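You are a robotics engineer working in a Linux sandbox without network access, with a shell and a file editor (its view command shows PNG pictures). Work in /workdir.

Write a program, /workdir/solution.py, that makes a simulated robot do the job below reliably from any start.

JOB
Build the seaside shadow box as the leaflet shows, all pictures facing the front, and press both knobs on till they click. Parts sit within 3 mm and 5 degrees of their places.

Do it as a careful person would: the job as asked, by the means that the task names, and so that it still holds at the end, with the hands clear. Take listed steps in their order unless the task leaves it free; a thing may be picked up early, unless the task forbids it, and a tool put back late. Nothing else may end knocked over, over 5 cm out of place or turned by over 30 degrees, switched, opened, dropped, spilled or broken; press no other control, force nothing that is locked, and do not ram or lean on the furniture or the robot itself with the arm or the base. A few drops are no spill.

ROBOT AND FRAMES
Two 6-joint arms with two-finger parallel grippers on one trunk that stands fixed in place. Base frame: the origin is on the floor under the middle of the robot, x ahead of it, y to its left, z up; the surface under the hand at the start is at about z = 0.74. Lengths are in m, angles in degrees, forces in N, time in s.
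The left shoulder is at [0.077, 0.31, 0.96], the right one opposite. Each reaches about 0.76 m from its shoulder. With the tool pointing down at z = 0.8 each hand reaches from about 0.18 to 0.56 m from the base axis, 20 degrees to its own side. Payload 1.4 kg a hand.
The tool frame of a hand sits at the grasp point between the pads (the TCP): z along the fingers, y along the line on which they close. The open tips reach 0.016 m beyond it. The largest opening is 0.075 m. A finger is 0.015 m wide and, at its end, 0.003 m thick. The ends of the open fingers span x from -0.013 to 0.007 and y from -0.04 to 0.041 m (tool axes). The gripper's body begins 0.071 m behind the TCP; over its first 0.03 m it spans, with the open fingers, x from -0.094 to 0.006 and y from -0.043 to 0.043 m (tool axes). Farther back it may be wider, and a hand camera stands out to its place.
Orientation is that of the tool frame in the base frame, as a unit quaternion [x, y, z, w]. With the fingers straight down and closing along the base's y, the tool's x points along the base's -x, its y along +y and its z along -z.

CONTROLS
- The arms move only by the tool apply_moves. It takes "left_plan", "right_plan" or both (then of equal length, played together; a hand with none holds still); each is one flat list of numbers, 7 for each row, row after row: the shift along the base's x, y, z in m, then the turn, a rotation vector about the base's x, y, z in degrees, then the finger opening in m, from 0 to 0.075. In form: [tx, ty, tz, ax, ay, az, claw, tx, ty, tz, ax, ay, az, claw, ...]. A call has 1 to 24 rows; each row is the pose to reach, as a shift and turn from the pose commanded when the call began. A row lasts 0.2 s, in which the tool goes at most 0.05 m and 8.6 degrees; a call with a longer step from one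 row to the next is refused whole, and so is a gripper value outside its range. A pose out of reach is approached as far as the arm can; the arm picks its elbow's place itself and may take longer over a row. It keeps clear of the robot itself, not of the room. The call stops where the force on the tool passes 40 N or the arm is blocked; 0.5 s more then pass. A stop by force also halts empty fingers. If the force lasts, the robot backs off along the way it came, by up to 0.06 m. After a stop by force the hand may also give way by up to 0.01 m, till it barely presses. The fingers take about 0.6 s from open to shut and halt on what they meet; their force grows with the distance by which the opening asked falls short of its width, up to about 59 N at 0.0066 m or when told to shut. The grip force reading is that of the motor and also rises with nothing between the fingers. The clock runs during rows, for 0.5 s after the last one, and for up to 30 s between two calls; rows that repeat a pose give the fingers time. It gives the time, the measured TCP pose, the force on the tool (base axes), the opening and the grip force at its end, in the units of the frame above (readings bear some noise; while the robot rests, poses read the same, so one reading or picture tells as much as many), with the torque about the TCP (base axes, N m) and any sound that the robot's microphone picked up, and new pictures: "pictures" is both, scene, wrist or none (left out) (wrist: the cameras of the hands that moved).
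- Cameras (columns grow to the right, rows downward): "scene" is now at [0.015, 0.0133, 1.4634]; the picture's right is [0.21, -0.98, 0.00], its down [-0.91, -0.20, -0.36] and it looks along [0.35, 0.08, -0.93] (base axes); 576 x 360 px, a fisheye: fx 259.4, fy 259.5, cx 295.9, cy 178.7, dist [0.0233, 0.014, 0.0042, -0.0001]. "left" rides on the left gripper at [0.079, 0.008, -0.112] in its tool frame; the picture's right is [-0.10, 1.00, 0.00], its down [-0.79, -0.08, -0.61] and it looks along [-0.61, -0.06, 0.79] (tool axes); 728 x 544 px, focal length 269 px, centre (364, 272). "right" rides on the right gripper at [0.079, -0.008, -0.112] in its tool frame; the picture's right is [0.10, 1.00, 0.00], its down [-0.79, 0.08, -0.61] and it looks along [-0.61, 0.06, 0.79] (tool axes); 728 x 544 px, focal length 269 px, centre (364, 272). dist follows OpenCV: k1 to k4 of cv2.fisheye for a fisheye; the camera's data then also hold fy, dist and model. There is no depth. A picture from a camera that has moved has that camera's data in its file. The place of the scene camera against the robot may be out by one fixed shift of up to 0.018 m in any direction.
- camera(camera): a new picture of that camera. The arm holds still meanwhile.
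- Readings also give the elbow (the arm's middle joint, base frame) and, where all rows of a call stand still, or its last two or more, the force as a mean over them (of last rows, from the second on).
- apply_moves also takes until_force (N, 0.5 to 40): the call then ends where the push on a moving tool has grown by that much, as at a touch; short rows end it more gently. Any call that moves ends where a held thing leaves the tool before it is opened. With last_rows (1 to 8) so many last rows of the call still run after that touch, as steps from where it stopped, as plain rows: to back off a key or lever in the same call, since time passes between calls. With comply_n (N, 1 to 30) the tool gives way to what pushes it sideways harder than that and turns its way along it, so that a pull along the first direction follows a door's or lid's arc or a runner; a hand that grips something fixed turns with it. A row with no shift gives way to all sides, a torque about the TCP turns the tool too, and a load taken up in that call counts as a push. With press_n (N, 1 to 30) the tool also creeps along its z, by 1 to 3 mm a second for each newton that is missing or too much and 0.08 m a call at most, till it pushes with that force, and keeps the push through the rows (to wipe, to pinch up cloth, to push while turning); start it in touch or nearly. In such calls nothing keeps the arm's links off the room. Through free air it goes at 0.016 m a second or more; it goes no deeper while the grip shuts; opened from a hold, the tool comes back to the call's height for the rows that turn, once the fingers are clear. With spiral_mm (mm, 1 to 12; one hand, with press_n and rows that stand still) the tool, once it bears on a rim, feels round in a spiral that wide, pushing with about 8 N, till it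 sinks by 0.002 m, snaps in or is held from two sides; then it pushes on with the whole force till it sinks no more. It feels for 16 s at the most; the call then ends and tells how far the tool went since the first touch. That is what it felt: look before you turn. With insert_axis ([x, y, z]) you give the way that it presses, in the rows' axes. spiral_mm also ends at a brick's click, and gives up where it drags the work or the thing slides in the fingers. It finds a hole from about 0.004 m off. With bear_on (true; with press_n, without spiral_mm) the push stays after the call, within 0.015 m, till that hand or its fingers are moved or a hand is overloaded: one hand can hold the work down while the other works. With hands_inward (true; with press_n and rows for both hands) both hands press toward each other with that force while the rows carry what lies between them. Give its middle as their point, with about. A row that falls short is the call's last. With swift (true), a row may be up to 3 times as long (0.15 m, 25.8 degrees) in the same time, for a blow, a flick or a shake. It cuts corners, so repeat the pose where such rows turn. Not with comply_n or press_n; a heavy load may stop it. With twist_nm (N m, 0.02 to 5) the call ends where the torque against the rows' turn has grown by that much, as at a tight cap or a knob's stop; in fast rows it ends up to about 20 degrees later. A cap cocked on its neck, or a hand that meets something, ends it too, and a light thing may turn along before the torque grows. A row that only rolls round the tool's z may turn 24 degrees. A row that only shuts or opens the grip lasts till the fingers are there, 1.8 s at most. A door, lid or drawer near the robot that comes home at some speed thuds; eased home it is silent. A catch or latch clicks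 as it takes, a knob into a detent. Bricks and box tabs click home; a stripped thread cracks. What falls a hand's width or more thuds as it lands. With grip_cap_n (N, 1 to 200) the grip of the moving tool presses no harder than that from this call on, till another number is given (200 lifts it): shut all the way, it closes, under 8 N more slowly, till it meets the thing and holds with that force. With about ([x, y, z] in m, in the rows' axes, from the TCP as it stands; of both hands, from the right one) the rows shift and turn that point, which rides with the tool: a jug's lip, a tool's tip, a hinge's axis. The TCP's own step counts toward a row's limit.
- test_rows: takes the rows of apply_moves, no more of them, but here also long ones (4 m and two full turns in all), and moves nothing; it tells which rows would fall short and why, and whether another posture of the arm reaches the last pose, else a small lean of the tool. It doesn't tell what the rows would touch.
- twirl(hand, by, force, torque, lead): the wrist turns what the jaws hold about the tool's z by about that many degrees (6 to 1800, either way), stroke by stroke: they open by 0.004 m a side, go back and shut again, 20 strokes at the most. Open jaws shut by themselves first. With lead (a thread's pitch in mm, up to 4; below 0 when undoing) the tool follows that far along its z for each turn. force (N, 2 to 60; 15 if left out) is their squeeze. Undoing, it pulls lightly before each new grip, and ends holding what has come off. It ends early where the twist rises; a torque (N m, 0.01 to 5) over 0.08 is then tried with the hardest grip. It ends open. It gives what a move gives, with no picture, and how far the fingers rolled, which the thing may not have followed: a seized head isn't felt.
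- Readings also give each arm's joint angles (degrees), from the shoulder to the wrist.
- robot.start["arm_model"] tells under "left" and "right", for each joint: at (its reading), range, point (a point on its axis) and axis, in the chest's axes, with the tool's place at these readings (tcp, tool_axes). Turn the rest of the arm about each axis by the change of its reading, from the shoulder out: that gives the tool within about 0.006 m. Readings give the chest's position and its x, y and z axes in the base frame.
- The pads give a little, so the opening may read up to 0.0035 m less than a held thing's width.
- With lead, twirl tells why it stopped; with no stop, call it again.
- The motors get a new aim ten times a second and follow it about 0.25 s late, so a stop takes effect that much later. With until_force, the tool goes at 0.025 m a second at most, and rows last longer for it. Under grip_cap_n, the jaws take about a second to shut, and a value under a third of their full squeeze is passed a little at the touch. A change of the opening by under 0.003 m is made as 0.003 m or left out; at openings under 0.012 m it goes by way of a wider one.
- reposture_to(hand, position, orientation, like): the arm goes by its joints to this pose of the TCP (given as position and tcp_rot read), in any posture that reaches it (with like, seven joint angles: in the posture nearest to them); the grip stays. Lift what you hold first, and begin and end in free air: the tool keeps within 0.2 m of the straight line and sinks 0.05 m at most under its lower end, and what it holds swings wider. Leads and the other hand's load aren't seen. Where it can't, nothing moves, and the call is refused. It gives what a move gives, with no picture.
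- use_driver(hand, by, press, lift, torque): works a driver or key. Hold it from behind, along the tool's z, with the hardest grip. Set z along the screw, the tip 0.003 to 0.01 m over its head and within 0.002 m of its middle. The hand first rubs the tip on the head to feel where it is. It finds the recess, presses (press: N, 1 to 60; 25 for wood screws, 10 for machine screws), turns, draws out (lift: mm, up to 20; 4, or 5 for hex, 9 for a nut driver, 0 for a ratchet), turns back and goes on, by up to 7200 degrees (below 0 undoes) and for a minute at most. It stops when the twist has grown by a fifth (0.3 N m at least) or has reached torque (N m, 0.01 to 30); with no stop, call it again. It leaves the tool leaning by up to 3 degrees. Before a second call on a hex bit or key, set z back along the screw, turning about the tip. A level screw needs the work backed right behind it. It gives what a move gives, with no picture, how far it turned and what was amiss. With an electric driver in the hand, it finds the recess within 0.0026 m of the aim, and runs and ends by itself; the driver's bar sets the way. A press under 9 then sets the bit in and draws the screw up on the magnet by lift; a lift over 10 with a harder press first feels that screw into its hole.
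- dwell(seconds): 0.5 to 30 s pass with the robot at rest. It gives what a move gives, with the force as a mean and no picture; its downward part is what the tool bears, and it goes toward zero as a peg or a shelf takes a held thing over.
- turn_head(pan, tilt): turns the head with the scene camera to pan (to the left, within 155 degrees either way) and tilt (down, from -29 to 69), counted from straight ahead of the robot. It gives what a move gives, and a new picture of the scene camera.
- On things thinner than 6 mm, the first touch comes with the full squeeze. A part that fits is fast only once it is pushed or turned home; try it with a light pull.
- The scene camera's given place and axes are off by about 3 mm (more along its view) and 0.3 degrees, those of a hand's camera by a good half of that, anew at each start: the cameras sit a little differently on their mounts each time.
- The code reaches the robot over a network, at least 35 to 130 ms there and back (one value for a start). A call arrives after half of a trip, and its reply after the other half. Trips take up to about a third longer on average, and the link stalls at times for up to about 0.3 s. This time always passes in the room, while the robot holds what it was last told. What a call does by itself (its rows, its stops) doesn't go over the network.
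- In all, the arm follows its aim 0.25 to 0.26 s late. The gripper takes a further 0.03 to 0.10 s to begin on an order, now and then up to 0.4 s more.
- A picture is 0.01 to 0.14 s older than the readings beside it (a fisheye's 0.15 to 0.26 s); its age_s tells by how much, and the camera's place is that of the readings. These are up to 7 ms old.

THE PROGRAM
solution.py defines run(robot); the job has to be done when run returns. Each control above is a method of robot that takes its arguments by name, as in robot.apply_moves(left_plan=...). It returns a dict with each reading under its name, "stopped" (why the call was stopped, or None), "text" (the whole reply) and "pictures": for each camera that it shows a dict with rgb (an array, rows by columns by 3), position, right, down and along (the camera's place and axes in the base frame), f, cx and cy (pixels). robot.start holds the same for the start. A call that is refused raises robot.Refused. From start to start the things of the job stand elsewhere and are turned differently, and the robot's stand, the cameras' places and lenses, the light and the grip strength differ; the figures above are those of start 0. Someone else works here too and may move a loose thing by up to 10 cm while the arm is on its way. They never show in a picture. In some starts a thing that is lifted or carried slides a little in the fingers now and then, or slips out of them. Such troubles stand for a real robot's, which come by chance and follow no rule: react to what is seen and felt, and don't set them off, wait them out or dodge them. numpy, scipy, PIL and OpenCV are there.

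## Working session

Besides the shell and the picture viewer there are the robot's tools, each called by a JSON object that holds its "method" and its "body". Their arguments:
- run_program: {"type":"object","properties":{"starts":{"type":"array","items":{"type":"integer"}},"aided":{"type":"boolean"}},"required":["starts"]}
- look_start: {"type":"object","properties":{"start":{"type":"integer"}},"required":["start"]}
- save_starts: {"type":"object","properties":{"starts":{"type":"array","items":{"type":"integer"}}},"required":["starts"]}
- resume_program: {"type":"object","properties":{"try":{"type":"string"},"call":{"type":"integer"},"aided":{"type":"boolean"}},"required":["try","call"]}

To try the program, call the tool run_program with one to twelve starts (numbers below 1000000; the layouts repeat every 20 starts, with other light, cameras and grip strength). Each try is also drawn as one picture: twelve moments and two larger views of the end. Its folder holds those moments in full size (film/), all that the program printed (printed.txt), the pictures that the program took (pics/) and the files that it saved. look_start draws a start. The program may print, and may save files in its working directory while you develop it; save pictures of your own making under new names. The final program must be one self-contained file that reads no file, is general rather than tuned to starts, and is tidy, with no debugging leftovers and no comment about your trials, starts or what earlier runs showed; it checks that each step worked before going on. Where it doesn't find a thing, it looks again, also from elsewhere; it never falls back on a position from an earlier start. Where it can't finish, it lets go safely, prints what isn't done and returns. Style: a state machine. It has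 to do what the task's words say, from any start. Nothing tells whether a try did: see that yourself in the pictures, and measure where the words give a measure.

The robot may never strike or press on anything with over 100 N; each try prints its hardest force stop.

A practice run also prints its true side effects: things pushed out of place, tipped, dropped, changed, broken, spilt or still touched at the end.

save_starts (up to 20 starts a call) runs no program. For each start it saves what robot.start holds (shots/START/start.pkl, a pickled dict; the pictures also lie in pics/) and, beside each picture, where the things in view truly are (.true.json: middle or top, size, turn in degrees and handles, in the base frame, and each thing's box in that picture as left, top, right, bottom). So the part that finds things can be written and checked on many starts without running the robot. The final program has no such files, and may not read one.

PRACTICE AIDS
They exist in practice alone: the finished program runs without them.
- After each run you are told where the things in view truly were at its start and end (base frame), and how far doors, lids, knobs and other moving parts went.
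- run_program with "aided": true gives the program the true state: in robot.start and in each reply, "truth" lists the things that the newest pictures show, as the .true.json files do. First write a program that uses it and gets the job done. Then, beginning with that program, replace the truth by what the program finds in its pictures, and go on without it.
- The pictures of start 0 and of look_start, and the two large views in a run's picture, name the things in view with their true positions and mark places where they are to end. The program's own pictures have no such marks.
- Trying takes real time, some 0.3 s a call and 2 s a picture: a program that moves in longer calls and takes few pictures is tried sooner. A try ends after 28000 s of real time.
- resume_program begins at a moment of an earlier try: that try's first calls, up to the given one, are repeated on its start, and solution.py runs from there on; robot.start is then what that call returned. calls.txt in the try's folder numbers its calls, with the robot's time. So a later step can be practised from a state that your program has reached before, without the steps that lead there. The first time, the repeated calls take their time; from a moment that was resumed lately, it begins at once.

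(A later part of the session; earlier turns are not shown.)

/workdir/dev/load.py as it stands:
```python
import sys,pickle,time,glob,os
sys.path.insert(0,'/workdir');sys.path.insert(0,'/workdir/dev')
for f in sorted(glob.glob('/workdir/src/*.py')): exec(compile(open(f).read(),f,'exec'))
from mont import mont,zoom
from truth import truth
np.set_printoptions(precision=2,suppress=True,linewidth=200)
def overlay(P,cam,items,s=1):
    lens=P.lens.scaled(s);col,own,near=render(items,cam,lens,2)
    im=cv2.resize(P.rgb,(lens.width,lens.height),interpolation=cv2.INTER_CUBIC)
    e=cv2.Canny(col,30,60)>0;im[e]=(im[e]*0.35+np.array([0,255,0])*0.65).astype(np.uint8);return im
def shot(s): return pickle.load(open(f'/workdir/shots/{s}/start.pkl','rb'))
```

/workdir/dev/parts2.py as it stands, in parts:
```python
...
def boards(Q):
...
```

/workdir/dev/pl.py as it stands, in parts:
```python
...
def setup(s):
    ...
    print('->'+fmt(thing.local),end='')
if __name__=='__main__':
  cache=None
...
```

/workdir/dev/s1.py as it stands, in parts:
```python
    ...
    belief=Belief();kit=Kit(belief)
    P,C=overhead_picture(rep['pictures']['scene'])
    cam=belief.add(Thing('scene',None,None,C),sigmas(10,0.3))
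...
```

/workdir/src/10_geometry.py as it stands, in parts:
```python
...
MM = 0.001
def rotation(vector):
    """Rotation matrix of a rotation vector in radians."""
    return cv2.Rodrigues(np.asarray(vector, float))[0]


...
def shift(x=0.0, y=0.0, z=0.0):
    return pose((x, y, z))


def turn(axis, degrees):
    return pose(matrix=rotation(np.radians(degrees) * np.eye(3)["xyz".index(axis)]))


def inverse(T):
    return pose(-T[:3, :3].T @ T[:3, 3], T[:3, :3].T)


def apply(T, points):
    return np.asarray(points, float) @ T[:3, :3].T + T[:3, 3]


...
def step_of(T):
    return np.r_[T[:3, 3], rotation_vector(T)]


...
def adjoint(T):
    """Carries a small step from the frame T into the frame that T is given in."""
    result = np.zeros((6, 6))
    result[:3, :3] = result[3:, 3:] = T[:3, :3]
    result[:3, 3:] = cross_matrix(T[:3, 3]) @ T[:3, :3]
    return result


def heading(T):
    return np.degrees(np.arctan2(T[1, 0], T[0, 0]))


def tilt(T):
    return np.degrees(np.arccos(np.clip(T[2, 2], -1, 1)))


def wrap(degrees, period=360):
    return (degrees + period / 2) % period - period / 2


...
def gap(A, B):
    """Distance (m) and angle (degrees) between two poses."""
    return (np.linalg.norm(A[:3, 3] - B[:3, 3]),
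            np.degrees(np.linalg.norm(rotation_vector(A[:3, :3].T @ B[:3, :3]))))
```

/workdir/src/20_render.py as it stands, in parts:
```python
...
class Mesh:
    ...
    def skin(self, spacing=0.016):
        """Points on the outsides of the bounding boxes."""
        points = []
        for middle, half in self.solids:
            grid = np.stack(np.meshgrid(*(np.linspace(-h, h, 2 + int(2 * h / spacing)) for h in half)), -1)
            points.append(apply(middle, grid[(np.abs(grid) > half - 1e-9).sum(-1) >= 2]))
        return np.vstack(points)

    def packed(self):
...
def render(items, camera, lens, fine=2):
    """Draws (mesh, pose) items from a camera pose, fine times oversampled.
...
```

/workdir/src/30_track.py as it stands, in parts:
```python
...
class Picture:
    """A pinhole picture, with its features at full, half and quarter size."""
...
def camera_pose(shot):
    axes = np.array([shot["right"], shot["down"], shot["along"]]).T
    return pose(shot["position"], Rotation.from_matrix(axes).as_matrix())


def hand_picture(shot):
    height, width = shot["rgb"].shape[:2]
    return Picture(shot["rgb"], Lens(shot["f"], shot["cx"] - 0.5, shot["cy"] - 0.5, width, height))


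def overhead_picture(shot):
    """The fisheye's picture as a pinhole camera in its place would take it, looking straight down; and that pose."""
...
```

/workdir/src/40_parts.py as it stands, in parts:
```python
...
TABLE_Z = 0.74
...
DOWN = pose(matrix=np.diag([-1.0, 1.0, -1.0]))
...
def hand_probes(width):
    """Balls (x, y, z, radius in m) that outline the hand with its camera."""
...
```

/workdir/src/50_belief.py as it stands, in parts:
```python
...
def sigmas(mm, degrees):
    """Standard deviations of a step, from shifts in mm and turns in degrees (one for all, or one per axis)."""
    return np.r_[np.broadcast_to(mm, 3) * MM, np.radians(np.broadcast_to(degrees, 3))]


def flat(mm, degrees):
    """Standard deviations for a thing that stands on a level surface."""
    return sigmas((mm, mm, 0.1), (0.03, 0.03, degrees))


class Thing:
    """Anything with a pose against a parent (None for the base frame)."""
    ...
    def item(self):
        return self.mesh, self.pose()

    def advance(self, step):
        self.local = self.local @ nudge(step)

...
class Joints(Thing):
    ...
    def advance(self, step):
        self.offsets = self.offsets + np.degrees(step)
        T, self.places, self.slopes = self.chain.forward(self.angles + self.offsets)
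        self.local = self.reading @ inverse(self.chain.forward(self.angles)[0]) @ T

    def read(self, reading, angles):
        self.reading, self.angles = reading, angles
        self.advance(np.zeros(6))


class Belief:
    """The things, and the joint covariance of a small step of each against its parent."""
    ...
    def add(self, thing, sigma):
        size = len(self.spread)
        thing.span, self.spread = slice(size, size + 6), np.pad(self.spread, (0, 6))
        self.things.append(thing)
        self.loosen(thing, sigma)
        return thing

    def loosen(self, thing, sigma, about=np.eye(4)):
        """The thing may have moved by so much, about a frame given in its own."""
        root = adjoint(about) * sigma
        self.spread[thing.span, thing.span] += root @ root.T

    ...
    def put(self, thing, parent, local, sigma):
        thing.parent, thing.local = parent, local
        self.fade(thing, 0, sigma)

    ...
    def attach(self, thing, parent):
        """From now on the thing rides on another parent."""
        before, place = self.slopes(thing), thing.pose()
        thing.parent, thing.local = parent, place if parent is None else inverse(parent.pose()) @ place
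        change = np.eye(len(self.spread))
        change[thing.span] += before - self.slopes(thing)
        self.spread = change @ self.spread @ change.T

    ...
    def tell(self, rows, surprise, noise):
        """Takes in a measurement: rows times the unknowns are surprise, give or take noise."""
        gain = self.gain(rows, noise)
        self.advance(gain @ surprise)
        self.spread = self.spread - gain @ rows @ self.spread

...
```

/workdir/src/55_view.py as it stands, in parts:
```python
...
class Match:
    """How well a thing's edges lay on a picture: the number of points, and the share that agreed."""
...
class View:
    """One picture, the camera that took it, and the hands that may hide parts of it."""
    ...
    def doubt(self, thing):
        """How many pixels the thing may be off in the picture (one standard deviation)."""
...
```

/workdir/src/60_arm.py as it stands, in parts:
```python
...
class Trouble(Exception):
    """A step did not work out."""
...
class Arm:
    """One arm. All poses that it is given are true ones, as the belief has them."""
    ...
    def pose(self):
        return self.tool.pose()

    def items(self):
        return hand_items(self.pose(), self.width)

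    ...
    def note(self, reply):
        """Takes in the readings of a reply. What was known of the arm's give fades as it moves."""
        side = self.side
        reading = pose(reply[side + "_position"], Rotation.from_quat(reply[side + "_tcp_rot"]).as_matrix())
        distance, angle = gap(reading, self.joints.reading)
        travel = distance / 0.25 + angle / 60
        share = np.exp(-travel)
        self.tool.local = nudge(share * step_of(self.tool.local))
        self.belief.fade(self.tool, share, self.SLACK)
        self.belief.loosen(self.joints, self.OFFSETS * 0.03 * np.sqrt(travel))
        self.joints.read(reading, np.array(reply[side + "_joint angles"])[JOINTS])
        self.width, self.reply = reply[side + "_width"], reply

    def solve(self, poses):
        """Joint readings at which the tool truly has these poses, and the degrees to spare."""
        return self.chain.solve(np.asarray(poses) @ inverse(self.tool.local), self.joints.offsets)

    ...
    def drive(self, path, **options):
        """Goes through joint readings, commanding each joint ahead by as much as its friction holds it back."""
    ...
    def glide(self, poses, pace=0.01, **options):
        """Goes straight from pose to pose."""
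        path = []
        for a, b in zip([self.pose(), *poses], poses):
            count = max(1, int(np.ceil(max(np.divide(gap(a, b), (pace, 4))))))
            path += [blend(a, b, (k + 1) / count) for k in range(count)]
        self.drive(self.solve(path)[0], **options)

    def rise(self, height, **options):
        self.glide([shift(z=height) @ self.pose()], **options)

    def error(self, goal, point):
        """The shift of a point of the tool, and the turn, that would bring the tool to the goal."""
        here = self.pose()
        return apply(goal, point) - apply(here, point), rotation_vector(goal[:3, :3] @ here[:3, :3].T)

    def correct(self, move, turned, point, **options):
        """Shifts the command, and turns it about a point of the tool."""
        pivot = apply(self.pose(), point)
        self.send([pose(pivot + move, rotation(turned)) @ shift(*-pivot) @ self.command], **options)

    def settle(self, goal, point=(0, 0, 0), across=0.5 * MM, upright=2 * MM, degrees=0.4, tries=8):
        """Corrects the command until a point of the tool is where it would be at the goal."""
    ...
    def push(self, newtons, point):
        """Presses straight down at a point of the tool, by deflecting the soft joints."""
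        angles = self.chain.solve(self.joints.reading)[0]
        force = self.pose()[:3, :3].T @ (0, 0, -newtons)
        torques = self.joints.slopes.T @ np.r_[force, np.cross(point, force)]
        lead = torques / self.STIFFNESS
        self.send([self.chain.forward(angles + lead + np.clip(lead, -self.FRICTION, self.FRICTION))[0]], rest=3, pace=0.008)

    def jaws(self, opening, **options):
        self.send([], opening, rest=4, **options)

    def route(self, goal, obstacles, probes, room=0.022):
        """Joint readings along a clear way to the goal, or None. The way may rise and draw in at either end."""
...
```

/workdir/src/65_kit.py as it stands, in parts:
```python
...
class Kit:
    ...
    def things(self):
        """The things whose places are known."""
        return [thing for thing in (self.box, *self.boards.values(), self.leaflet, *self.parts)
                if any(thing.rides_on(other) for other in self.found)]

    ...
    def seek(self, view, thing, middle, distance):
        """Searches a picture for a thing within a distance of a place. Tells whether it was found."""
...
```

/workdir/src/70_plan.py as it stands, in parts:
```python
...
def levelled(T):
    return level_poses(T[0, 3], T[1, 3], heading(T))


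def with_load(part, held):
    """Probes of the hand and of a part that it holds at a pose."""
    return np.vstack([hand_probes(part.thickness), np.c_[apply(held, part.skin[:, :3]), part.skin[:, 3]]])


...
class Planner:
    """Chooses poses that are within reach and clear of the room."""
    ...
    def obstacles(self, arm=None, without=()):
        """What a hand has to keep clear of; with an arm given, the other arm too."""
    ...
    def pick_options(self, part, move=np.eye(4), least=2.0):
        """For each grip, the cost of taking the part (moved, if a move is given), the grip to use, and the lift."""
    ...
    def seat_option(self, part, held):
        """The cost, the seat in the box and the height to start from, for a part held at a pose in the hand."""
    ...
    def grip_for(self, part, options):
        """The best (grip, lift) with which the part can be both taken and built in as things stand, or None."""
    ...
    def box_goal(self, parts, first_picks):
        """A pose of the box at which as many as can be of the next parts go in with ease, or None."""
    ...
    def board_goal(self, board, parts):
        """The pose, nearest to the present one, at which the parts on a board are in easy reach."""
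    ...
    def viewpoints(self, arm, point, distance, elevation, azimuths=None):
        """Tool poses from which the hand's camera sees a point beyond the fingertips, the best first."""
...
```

```bash
cd /workdir; cat > src/80_job.py <<'E'
# ---------------------------------------------------------------------------
# The job, as a state machine: each state does one step and returns the next
# ---------------------------------------------------------------------------
class Lost(Trouble):
    """A thing is not where it was thought to be."""


class Job:
    def __init__(self, robot):
        self.robot, self.belief = robot, Belief()
        self.arms = {side: Arm(robot, self.belief, side) for side in ("left", "right")}
        self.head = self.belief.add(Thing("head camera", None, None, np.eye(4)), sigmas(10, 0.3))
        self.kit = Kit(self.belief)
        self.plan = Planner(self.kit, self.arms)
        self.todo, self.gaze, self.troubles = list(self.kit.parts), None, 0
        self.grip = self.lift = self.seat = self.hover = self.goal = self.mover = None

    def run(self):
        state = self.survey
        while state is not None:
            try:
                state = state()
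            except Trouble as trouble:
                print(f"Trouble: {trouble}")
                self.troubles += 1
                state = self.recover if self.troubles < 12 else None

    # --- Looking -----------------------------------------------------------

    def look(self, arm, *main):
        """Takes a picture with a hand's camera and fits the belief to it. Gives the view and each thing's Match."""
        shot = self.robot.camera(camera=arm.side)["pictures"][arm.side]
        arm.joints.read(camera_pose(shot) @ inverse(arm.mount), arm.joints.angles)
        view = View(self.belief, hand_picture(shot), arm.camera, list(self.arms.values()))
        return view, self.study(view, main)

    def study(self, view, main):
        rest = [thing for thing in self.kit.things() if thing not in main and thing is not self.kit.leaflet]
        return view.study([*main, *rest], [self.kit.leaflet])

    def sight(self, arm, thing, *also):
        """Looks at a thing, and searches the picture for it if it is not where it was."""
        view, matches = self.look(arm, thing, *also)
        if not matches[thing].seen:
            if not self.kit.seek(view, thing, thing.pose()[:3, 3], 0.12):
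                raise Lost(f"the {thing.name} is not in sight")
            matches = self.study(view, (thing, *also))
        return matches

    def overview(self, pan=0, tilt=58):
        """The scene camera's view, with both arms out of its way."""
        for arm in self.arms.values():
            self.park(arm)
        picture, place = overhead_picture(self.robot.turn_head(pan=pan, tilt=tilt)["pictures"]["scene"])
        if self.gaze != (pan, tilt):
            self.gaze = pan, tilt
            self.belief.put(self.head, None, place, sigmas(10, 0.3))
        return View(self.belief, picture, self.head, [])

    # --- Moving ------------------------------------------------------------

    def load(self, arm):
        return next((part for part in self.kit.parts if part.parent is arm.tool), None)

    def travel(self, arm, goal, opening=None):
        part = self.load(arm)
        probes = with_load(part, part.local) if part else hand_probes(max(arm.opening, opening or 0))
        path = arm.route(goal, self.plan.obstacles(arm, [part]), probes)
        if path is None:
            raise Trouble(f"no clear way for the {arm.side} hand")
        arm.drive(path, opening=opening, rest=2)

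    def park(self, arm):
        outward = 1 if arm.side == "left" else -1
        goal = shift(0.186, 0.48 * outward, 0.99) @ turn("z", 55 * outward) @ DOWN
        if gap(arm.pose(), goal)[0] > 0.04:
            self.travel(arm, goal)

    def make_way(self, arm):
        for other in self.arms.values():
            if other is not arm:
                self.park(other)

    def watch(self, arm, point, distance, elevation, azimuths=None):
        """Brings a hand's camera to where it sees a point."""
        for goal in itertools.islice(self.plan.viewpoints(arm, point, distance, elevation, azimuths), 6):
            if arm.route(goal, self.plan.obstacles(arm), hand_probes(arm.opening)):
                self.travel(arm, goal)
                return True
        return False

    def take_hold(self, arm, anchor, thing, grip, lift, thickness):
        """Closes the hand on a thing at a grip in its frame. Gives False if the thing has moved away meanwhile."""
        self.make_way(arm)
        aimed = thing.pose() @ grip
        self.travel(arm, shift(z=lift) @ aimed, thickness + PICK_GAP)
        self.sight(arm, anchor, *[thing] * (thing is not anchor))
        if np.greater(gap(thing.pose() @ grip, aimed), (0.012, 8)).any():
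            return False
        arm.settle(shift(z=lift) @ thing.pose() @ grip, PINCH, 2 * MM, 6 * MM, 1.5, 3)
        arm.glide([shift(z=0.002) @ thing.pose() @ grip], pace=0.006)
        aimed = thing.pose() @ grip
        self.sight(arm, anchor, *[thing] * (thing is not anchor))
        if np.greater(gap(thing.pose() @ grip, aimed), (0.006, 6)).any():
            arm.rise(lift)
            return False
        arm.settle(thing.pose() @ grip, PINCH, 0.7 * MM, 1.8 * MM, 0.5)
        before = arm.pose()
        arm.jaws(0.0)
        if not thickness - 3.6 * MM < arm.width < thickness + 1.5 * MM:
            width = arm.width
            arm.jaws(thickness + PICK_GAP)
            arm.rise(lift)
            raise Trouble(f"the fingers closed to {width / MM:.1f} mm on the {thing.name}")
        move, turned = arm.error(before, PINCH)
        arm.correct(-move * (1, 1, 0), -turned * (0, 0, 1), PINCH)
        return True

    # --- States ------------------------------------------------------------

    def survey(self):
        """Finds everything with the scene camera, turning the head if something stays hidden."""
        kit, (left, right) = self.kit, self.kit.boards.values()
        for gaze in ((0, 58), (15, 62), (-15, 62), (0, 48)):
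            view = self.overview(*gaze)
            for board, y in ((left, 0.25), (right, -0.33)):
                if board not in kit.found:
                    kit.seek(view, board, np.array([0.41, y, TABLE_Z]), 0.2)
            if left in kit.found and right in kit.found:
                middle, tray = (left.pose()[:3, 3] + right.pose()[:3, 3]) / 2, right.pose()[:3, 3]
                places = {kit.box: middle, kit.leaflet: middle + (0.2, 0, 0), kit.lid: tray, **dict.fromkeys(kit.knobs, tray)}
                if all([thing in kit.found or kit.seek(view, thing, place, 0.3 if thing in kit.knobs else 0.17)
                        for thing, place in places.items()]):
                    return self.calibrate
        raise Trouble("not all of the kit is in sight")

    def calibrate(self):
        """Each hand looks at the box and at its board, which tells how its joints are off."""
        self.plan.homes = {board: board.pose() for board in self.kit.boards.values()}
        for arm in reversed(self.arms.values()):
            self.make_way(arm)
            for thing in (self.kit.boards[arm.side], self.kit.box):
                self.watch(arm, thing.pose()[:3, 3] + (0, 0, 0.03), 0.32, 65)
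                self.sight(arm, thing)
        self.plan.homes = {board: board.pose() for board in self.kit.boards.values()}
        return self.choose

    def choose(self):
        """Decides whether the next part can be taken, or the box or its board has to be moved first."""
        if not self.todo:
            return self.finish
        part = self.todo[0]
        options = self.plan.pick_options(part)
        costs = [option[0] for option in options]
        if np.isinf(min(costs)):
            if part.parent is not part.board or part.board is None:
                raise Trouble(f"the {part.name} cannot be reached")
            self.mover = part.board
            self.goal = self.plan.board_goal(part.board, [other for other in self.todo if other.parent is part.board])
            return self.drag
        choice = self.plan.grip_for(part, options)
        if choice is None:
            self.mover, self.goal = self.kit.box, self.plan.box_goal(self.todo, costs)
            if self.goal is None:
                raise Trouble(f"there is no place for the box at which the {part.name} goes in")
            return self.drag
        self.grip, self.lift = choice
        return self.pick

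    def drag(self):
        """Slides the box or a board over the table toward its goal."""
        thing, belief = self.mover, self.belief
        for part in (self.kit.lid, *self.kit.knobs):
            if part.parent is None and thing is not self.kit.box and np.abs(apply(inverse(thing.pose()), part.pose()[:3, 3])[:2]).max() < 0.14:
                belief.attach(part, thing)
        haul = self.plan.haul(thing, self.plan.track(thing, self.goal))
        if haul is None:
            raise Trouble(f"the {thing.name} cannot be gripped")
        arm, grip, thickness, count = haul
        if self.take_hold(arm, thing, thing, grip, 0.035, thickness):
            track, held = self.plan.track(thing, self.goal)[:count], inverse(thing.pose()) @ arm.pose()
            for stretch in (*np.array_split(track, 2), track[-1:]):
                if np.greater(gap(thing.pose(), stretch[-1]), (0.006, 3)).any():
                    arm.glide([shift(z=-2 * MM) @ T @ held for T in stretch], pace=0.008, rest=2)
                    belief.put(thing, None, levelled(arm.pose() @ inverse(held)), sigmas((6, 6, 1), (1, 1, 4)))
                    self.sight(arm, thing)
                    held = shift(z=held[2, 3] - (inverse(thing.pose()) @ arm.pose())[2, 3]) @ inverse(levelled(thing.pose())) @ arm.pose()
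            arm.jaws(thickness + PICK_GAP)
            arm.rise(0.035)
            belief.put(thing, None, levelled(thing.pose()), flat(4, 3))
            self.sight(arm, thing)
        return self.choose

    def pick(self):
        """Takes the next part and lifts it clear."""
        part, belief = self.todo[0], self.belief
        arm, standing = self.arms[part.side], part.board is not None and part.parent is part.board
        if not self.take_hold(arm, part.board if standing else part, part, self.grip, self.lift, part.thickness):
            return self.choose
        belief.attach(part, arm.tool)
        pinch = inverse(part.local) @ shift(*PINCH)
        belief.loosen(part, sigmas((0.3, 3, 0.3), (3, 0.5, 3)), pinch)
        ideal = inverse(self.grip)
        rows = np.zeros((6, len(belief.spread)))
        rows[:, part.span] = adjoint(inverse(pinch))
        surprise = step_of(shift(*-PINCH) @ ideal @ inverse(part.local) @ shift(*PINCH))
        belief.tell(rows[1::2], surprise[1::2], sigmas(0.15, (1.0, 0, 0.2))[1::2] if part not in self.kit.knobs else sigmas(0.15, (2.0, 0, 3))[1::2])
        arm.rise(part.depth + 0.010, pace=0.004)
        if standing:
            belief.loosen(part.board, flat(1, 0.5))
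        self.check_load(arm, part.board if standing else part)
        return self.carry

    def check_load(self, arm, thing):
        part = self.load(arm)
        if arm.width < part.thickness - 3.6 * MM:
            raise Trouble(f"the {part.name} slipped out of the fingers")
        self.sight(arm, thing, *[part] * (thing is not part))

    def aim(self, part, height):
        """The tool's pose that holds the part that high above its seat."""
        return shift(z=height) @ self.kit.box.pose() @ self.seat @ inverse(part.local)

    def carry(self):
        """Brings the part above its seat."""
        part, box = self.todo[0], self.kit.box
        arm = self.arms[part.side]
        cost, self.seat, self.hover = self.plan.seat_option(part, part.local)
        if np.isinf(cost):
            raise Trouble(f"the {part.name} cannot be brought to its seat")
        aimed = self.aim(part, self.hover + 0.004)
        self.travel(arm, aimed)
        self.check_load(arm, box)
        if np.greater(gap(self.aim(part, self.hover + 0.004), aimed), (0.012, 6)).any():
            return self.carry
        return self.insert

    def insert(self):
        """Lines the part up just above its socket, grooves or pins, and lowers it home."""
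        part, box = self.todo[0], self.kit.box
        arm, near = self.arms[part.side], part.entry + 0.006
        width = np.ptp(part.skin[:, 0])
        degrees = np.clip(np.degrees(0.8 * MM / width), 0.25, 1.0)
        arm.settle(self.aim(part, self.hover), part.local[:3, 3], 1.0 * MM, 5 * MM, 2 * degrees, 4)
        for _ in range(5):
            arm.glide([self.aim(part, near)], pace=0.005)
            for _ in range(2):
                arm.settle(self.aim(part, near), part.local[:3, 3], 0.8 * MM, 2.5 * MM, 1.5 * degrees, 4)
                aimed = self.aim(part, near)
                self.check_load(arm, box)
                if gap(aimed, self.aim(part, near))[0] < 1.5 * MM:
                    break
            arm.settle(self.aim(part, near), part.local[:3, 3], 0.4 * MM, 2.5 * MM, degrees)
            if self.lower(arm, part):
                return self.press if part in self.kit.knobs else self.release
            arm.glide([self.aim(part, near + 0.006)], pace=0.005)
        raise Trouble(f"the {part.name} does not go in")

    def height(self, part):
        return (part.pose() - self.kit.box.pose() @ self.seat)[2, 3]

    def lower(self, arm, part):
        """Lowers the part in stages, keeping it in line. Tells whether it got down to its seat."""
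        foot, stage = part.local[:3, 3], self.height(part)
        while stage > 0:
            drop = 0.018 if stage > part.entry else 0.025
            drop, stage = (drop, stage - drop) if stage - drop > 0.004 else (stage + 0.003, 0)
            move, turned = arm.error(self.aim(part, 0), foot)
            gain = 0.0 if self.height(part) > part.entry else 0.6
            arm.correct(gain * move * (1, 1, 0) - (0, 0, drop), gain * turned, foot, pace=0.005)
            if self.height(part) > stage + 0.008:
                break
        self.belief.loosen(self.kit.box, flat(1, 0.5))
        self.belief.loosen(part, sigmas((0.3, 0.1, 0.3), (0.7, 0.7, 0.2)), inverse(part.local) @ shift(*PINCH))
        self.check_load(arm, self.kit.box)
        return self.height(part) < 0.004

    def press(self):
        """Presses a knob on until it clicks."""
        part = self.todo[0]
        arm = self.arms[part.side]
        for newtons in (8, 16, 24, 32):
            arm.push(newtons, part.local[:3, 3])
            if "click" in arm.reply["text"]:
                break
        arm.push(1, part.local[:3, 3])
        return self.release

    def release(self):
        """Lets go, draws back, and checks that the part sits in its place."""
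        part, box = self.todo[0], self.kit.box
        arm = self.arms[part.side]
        arm.jaws(part.thickness + RELEASE_GAP)
        self.belief.put(part, box, self.seat, sigmas(1.0, 1.5))
        self.belief.loosen(box, flat(1, 0.5))
        arm.rise(max(self.lift, self.hover if part.entry < 0.02 else 0), pace=0.006)
        matches = self.sight(arm, box, part)
        distance, angle = gap(part.local, self.seat)
        if matches[part].missing or distance > 3 * MM or angle > 5:
            raise Trouble(f"the {part.name} does not sit in its place")
        self.belief.put(part, box, self.seat, IN_SLOT)
        self.todo.pop(0)
        return self.choose

    def finish(self):
        for arm in self.arms.values():
            self.park(arm)

    def recover(self):
        return None


def run(robot):
    Job(robot).run()
E
cat > dev/dbg.py <<'E'


# ---- development logging (not part of the final program) ----
import pickle, time, traceback
np.set_printoptions(precision=1, suppress=True, linewidth=200)
LOG = open("log.txt", "w"); SNAPS = []; CALLS = [0]; TRUTH = {}; T0 = time.time(); STATES = []
def log(*a):
    LOG.write("%4d %4.0f " % (CALLS[0], time.time() - T0) + " ".join(str(x) for x in a) + "\n"); LOG.flush()
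def f3(v, k=1000, n=1): return "(" + " ".join("%.*f" % (n, x * k) for x in v) + ")"
def f6(s): return f3(s[:3]) + f3(np.degrees(s[3:]), 1)
TNAME = {"box": "shadow box frame", "surf": "surf cutout", "beach huts": "beach hut cutout", "boat": "boat cutout", "wave": "wave cutout", "pier": "pier cutout", "lighthouse": "lighthouse cutout", "big wheel": "big wheel cutout", "left side panel": "striped side panel", "right side panel": "striped side panel", "sky": "sky panel", "pane": "clear pane", "front knob": "corner knob", "back knob": "corner knob"}
def vs_truth(thing):
    c = [t for t in TRUTH.get("now", []) if t["name"] == TNAME.get(thing.name, thing.name)]
    if not c: return ""
    k = thing.mesh.packed().corners; p = apply(thing.pose(), (k.min(0) + k.max(0)) / 2)
    t = min(c, key=lambda t: np.linalg.norm(p - t["centre"]))
    return "err" + f3(p - t["centre"], 1000, 0) + " y%.1f t%.0f/%d" % (wrap(heading(thing.pose()) - t["yaw"], 180), tilt(thing.pose()), t["tilt"])
class Spy:
    def __init__(s, robot): s.r = robot; s.start = robot.start; s.Refused = robot.Refused
    def __getattr__(s, name):
        f = getattr(s.r, name)
        def call(**k):
            rep = f(**k); CALLS[0] += 1
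            if rep.get("pictures") and "truth" in rep: TRUTH["now"] = rep["truth"]
            extra = [l for l in rep.get("text", "").split("\n") if not l.startswith(("left_", "right_", "time", "chest", "head", "left joints", "right joints", "stops so", "taken"))]
            if any(extra): log("   TEXT", extra)
            if rep.get("pictures"): TRUTH["shot"] = {c: {k: v for k, v in p.items() if k != "rgb"} for c, p in rep["pictures"].items()}
            return rep
        return call
def snapshot(job):
    b = job.belief; idx = {id(t): i for i, t in enumerate(b.things)}
    return dict(spread=b.spread.copy(), things=[{k: (idx.get(id(v)) if k == "parent" else v) for k, v in vars(t).items() if k in ("parent", "local", "offsets", "reading", "angles", "places", "slopes")} for t in b.things],
                found=[idx[id(t)] for t in job.kit.found], todo=[idx[id(t)] for t in job.todo], homes={idx[id(t)]: v for t, v in job.plan.homes.items()},
                arms={s: {k: v for k, v in vars(a).items() if k in ("mount", "command", "opening", "width")} for s, a in job.arms.items()},
                job={k: v for k, v in vars(job).items() if isinstance(v, (int, float, tuple, np.ndarray, str)) or v is None}, mover=idx.get(id(job.mover)), call=CALLS[0])
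def unsnap(job, s):
    b = job.belief; b.spread = s["spread"].copy()
    for t, v in zip(b.things, s["things"]):
        vars(t).update(v); t.parent = None if v["parent"] is None else b.things[v["parent"]]
    job.kit.found[:] = [b.things[i] for i in s["found"]]; job.todo = [b.things[i] for i in s["todo"]]
    job.plan.homes = {b.things[i]: v for i, v in s["homes"].items()}
    for k, a in job.arms.items(): vars(a).update(s["arms"][k])
    vars(job).update(s["job"]); job.mover = None if s["mover"] is None else b.things[s["mover"]]
def wrap_method(cls, name, after=None, before=None):
    f = getattr(cls, name)
    def g(self, *a, **k):
        c = before(self, *a, **k) if before else None
        r = f(self, *a, **k)
        if after: after(self, r, c, *a, **k)
        return r
    g.__name__ = name; setattr(cls, name, g)
JOB = []
def pre_study(job, view, main):
    s = snapshot(job); s.update(shot=TRUTH.get("shot"), main=[t.name for t in main], truth=TRUTH.get("now")); SNAPS.append(s)
    return [inverse(view.camera.parent.pose()) @ t.pose() if view.camera.parent else t.pose() for t in main], [view.doubt(t) for t in main]
def post_study(job, m, c, view, main):
    rel = [inverse(view.camera.parent.pose()) @ t.pose() if view.camera.parent else t.pose() for t in main]
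    log("  look#%d" % (len(SNAPS) - 1), " | ".join("%s %d:%.2f d%.1f %s %s" % (t.name, m[t].count, m[t].share, d, f6(step_of(inverse(a) @ b)), vs_truth(t)) for t, a, b, d in zip(main, c[0], rel, c[1])),
        "BAD:" + ",".join("%s %d:%.2f" % (t.name, x.count, x.share) for t, x in m.items() if x.missing and t not in main) if any(x.missing for t, x in m.items() if t not in main) else "")
wrap_method(Job, "study", post_study, pre_study)
wrap_method(Kit, "seek", lambda s, r, c, view, thing, *a: log("  seek", thing.name, r, f3(thing.pose()[:3, 3], 1, 3), "%.0f" % heading(thing.pose()), vs_truth(thing)))
def post_settle(a, r, c, goal, point=(0, 0, 0), *x, **k):
    m, t = a.error(goal, point); log("  settle", r, CALLS[0] - c[0], c[1], "->", f6(np.r_[m, t]))
wrap_method(Arm, "settle", post_settle, lambda a, goal, point=(0, 0, 0), *x, **k: (CALLS[0], f6(np.r_[a.error(goal, point)])))
def forces(a): return "F" + f3(a.reply.get(a.side + "_mean force", a.reply[a.side + "_contact_force"]), 1) + " T" + f3(a.reply[a.side + "_wrist_torque"], 1, 2)
wrap_method(Arm, "jaws", lambda a, r, c, *x, **k: log("  jaws %.1f" % (a.width * 1000), f6(step_of(inverse(c) @ a.pose())), forces(a)), lambda a, *x, **k: a.pose())
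wrap_method(Arm, "push", lambda a, r, c, n, *x: log("  push", n, f3(a.pose()[:3, 3] - c[:3, 3]), "h%.1f" % (JOB[0].height(JOB[0].todo[0]) * 1000), forces(a)), lambda a, *x, **k: a.pose())
wrap_method(Arm, "glide", lambda a, r, c, poses, **k: log("  glide", f6(np.r_[a.error(poses[-1], (0, 0, 0))]), "w%.1f" % (a.width * 1000), forces(a)))
def post_correct(a, r, c, move, *x, **k):
    j = JOB[0]
    if move[2] < -0.0075 and j.load(a) and j.seat is not None:
        p = j.load(a); log("   down %.0f" % (-move[2] * 1000), f6(step_of(inverse(j.kit.box.pose() @ j.seat) @ p.pose())), forces(a))
wrap_method(Arm, "correct", post_correct)
wrap_method(Job, "travel", lambda j, r, c, a, goal, *x: log("  travel", a.side, f3(goal[:3, 3], 1, 3), f6(np.r_[a.error(goal, (0, 0, 0))]), "q", f3(a.joints.angles, 1, 0), "off", f3(a.joints.offsets, 1), "w%.1f" % (a.width * 1000)))
wrap_method(Job, "lower", lambda j, r, c, a, p: log("  lower", r, f6(step_of(inverse(j.kit.box.pose() @ j.seat) @ p.pose()))))
def pre_state(name):
    def f(j):
        s = snapshot(j); s["state"] = name; STATES.append(s); p = j.todo[0] if j.todo else None; x = ""
        if name == "pick": x = "x%.0f lean%.0f yaw%.0f" % (apply(j.grip, PINCH)[0] * 1000, np.degrees(np.arcsin(j.grip[2, 0])), heading(j.grip))
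        if name == "drag": x = "%s %s %.0f -> %s %.0f" % (j.mover.name, f3(j.mover.pose()[:2, 3], 1, 3), heading(j.mover.pose()), f3(j.goal[:2, 3], 1, 3), heading(j.goal))
        if name == "carry": x = "in hand " + f6(step_of(p.local @ j.grip))
        if name != "choose": log("STATE", name, p.name if p else "", x)
        if STOP_AT and (name, p.name if p else "") == STOP_AT: raise KeyboardInterrupt
    return f
STOP_AT = None; RESUME = None
for n in STATE_NAMES if "STATE_NAMES" in globals() else [k for k, v in vars(Job).items() if callable(v) and v.__code__.co_argcount == 1 and k not in ("run",) and not k.startswith("_")]:
    wrap_method(Job, n, None, pre_state(n))
_init = Trouble.__init__
def _t(self, *a): _init(self, *a); log("TROUBLE", *a)
Trouble.__init__ = _t
def run(robot):
    job = Job(Spy(robot)); JOB.append(job)
    try:
        if RESUME:
            s = pickle.loads(__import__("base64").b64decode(RESUME)); unsnap(job, s); CALLS[0] = s["call"]
            job.survey = lambda: getattr(job, s["state"])
        job.run()
    except KeyboardInterrupt: pass
    except Exception: log(traceback.format_exc()); print(traceback.format_exc()[-600:])
    finally:
        log("END todo", [p.name for p in job.todo]); print("left:", len(job.todo), "real %.0f s" % (time.time() - T0))
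        pickle.dump(dict(looks=SNAPS, states=STATES, start={k: v for k, v in robot.start.items() if k != "pictures"}), open("snaps.pkl", "wb"))
E
cat > dev/mock.py <<'E'
"""Kinematic stand-in robot for catching plain errors: usage mock.py START"""
import sys,os;os.makedirs('/tmp/mock',exist_ok=True);os.chdir('/tmp/mock')
exec(open('/workdir/dev/pl.py').read().split("if __name__")[0])
exec(compile(open('/workdir/dev/dbg.py').read(),'dbg.py','exec'))
class Mock:
    Refused=RuntimeError
    def __init__(s,n):
        s.start=shot(n);s.kit,s.arms,_=setup(n);rng=np.random.default_rng(n);s.held={};s.rep=dict(s.start)
        for k,a in s.arms.items():
            a.note(s.start);a.joints.offsets=rng.normal(0,1,6)*[.3,.4,.4,2,2,3];a.joints.advance(np.zeros(6));a.cmd=a.joints.reading
    def reply(s):
        r=dict(s.rep);r.update(stopped=None,text='',pictures={})
        for k,a in s.arms.items():
            q=a.joints.angles;r[k+'_position']=a.cmd[:3,3];r[k+'_tcp_rot']=Rotation.from_matrix(a.cmd[:3,:3]).as_quat();r[k+'_joint angles']=np.insert(q,2,0);r[k+'_width']=a.width
        return r
    def apply_moves(s,**k):
        for side,a in s.arms.items():
            if side+'_plan' not in k:continue
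            P=np.reshape(k[side+'_plan'],(-1,7));assert len(P)<=24;d=np.diff(P,axis=0,prepend=P[:1]*0)
            assert np.linalg.norm(d[:,:3],axis=1).max()<0.05 and np.linalg.norm(d[:,3:6],axis=1).max()<8.6
            a.cmd=pose(a.cmd[:3,3]+P[-1,:3],rotation(np.radians(P[-1,3:6]))@a.cmd[:3,:3]);q,sp=a.chain.solve(a.cmd);a.joints.read(a.cmd,q)
            if sp<0:log('MOCK unreachable',sp)
            j=JOB[0];h=s.held.get(side)
            if P[-1,6]==0 and h is None:
                mover=STATES[-1]['state']=='drag';name=(j.mover if mover else j.todo[0]).name;t=[t for t in s.kit.things() if t.name==name][0]
                if 'knob' in name:t=min(s.kit.knobs,key=lambda t:gap(t.pose(),a.pose())[0])
                s.held[side]=(t,inverse(a.pose())@t.pose(),mover);a.width=a.opening_before-PICK_GAP
            elif P[-1,6]>0:
                a.width=a.opening_before=P[-1,6]
                if h and not h[2]:h[0].parent=s.kit.box;h[0].local=j.seat
                s.held[side]=None
            elif h[2]:h[0].local=levelled(a.pose()@h[1])
            else:h[0].parent=a.tool;h[0].local=h[1]
        return s.reply()
    def draw(s,cam,lens,hands):
        im=render([t.item() for t in s.kit.things()]+hands,cam,lens)[0];return cv2.GaussianBlur(im,(0,0),0.5)
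    def camera(s,camera):
        a=s.arms[camera];c=dict(s.start['pictures'][camera]);C=a.cmd@a.mount
        c.update(position=C[:3,3],right=C[:3,0],down=C[:3,1],along=C[:3,2]);c['rgb']=s.draw(a.camera.pose(),hand_picture(c).lens,[i for b in s.arms.values() for i in b.items()])
        return {'pictures':{camera:c},'text':''}
    def turn_head(s,pan,tilt):
        r=s.reply();c=dict(s.start['pictures']['scene']);P,C=overhead_picture(c);P.rgb=s.draw(shift(.005,-.008,.004)@C,P.lens,[]);globals()['overhead_picture']=lambda c:(Picture(P.rgb,P.lens),C)
        r['pictures']={'scene':c};return r
run(Mock(int(sys.argv[1])))
E
time python3 dev/mock.py 0; cut -c1-220 /tmp/mock/log.txt | head -90
```

```text
Traceback (most recent call last):
  File "dbg.py", line 97, in run
  File "/workdir/src/80_job.py", line 22, in run
    state = state()
  File "dbg.py", line 48, in g
  File "/workdir/src/80_job.py", line 125, in survey
    view = self.overview(*gaze)
  File "/workdir/src/80_job.py", line 53, in overview
    self.park(arm)
    ~~~~~~~~~^^^^^
  File "/workdir/src/80_job.py", line 77, in park
    self.travel(arm, goal)
    ~~~~~~~~~~~^^^^^^^^^^^
  File "dbg.py", line 47, in g
TypeError: pre_state.<locals>.f() takes 1 positional argument but 3 were given

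left: 14 real 0 s
   0    0 STATE survey surf 
   0    0 Traceback (most recent call last):
  File "dbg.py", line 97, in run
  File "/workdir/src/80_job.py", line 22, in run
    state = state()
  File "dbg.py", line 48, in g
  File "/workdir/src/80_job.py", line 125, in survey
    view = self.overview(*gaze)
  File "/workdir/src/80_job.py", line 53, in overview
    self.park(arm)
    ~~~~~~~~~^^^^^
  File "/workdir/src/80_job.py", line 77, in park
    self.travel(arm, goal)
    ~~~~~~~~~~~^^^^^^^^^^^
  File "dbg.py", line 47, in g
TypeError: pre_state.<locals>.f() takes 1 positional argument but 3 were given

   0    0 END todo ['surf', 'beach huts', 'boat', 'wave', 'pier', 'lighthouse', 'big wheel', 'left side panel', 'right side panel', 'sky', 'pane', 'top frame', 'front knob', 'back knob']
real	0m0.459s
user	0m0.555s
sys	0m0.037s
```

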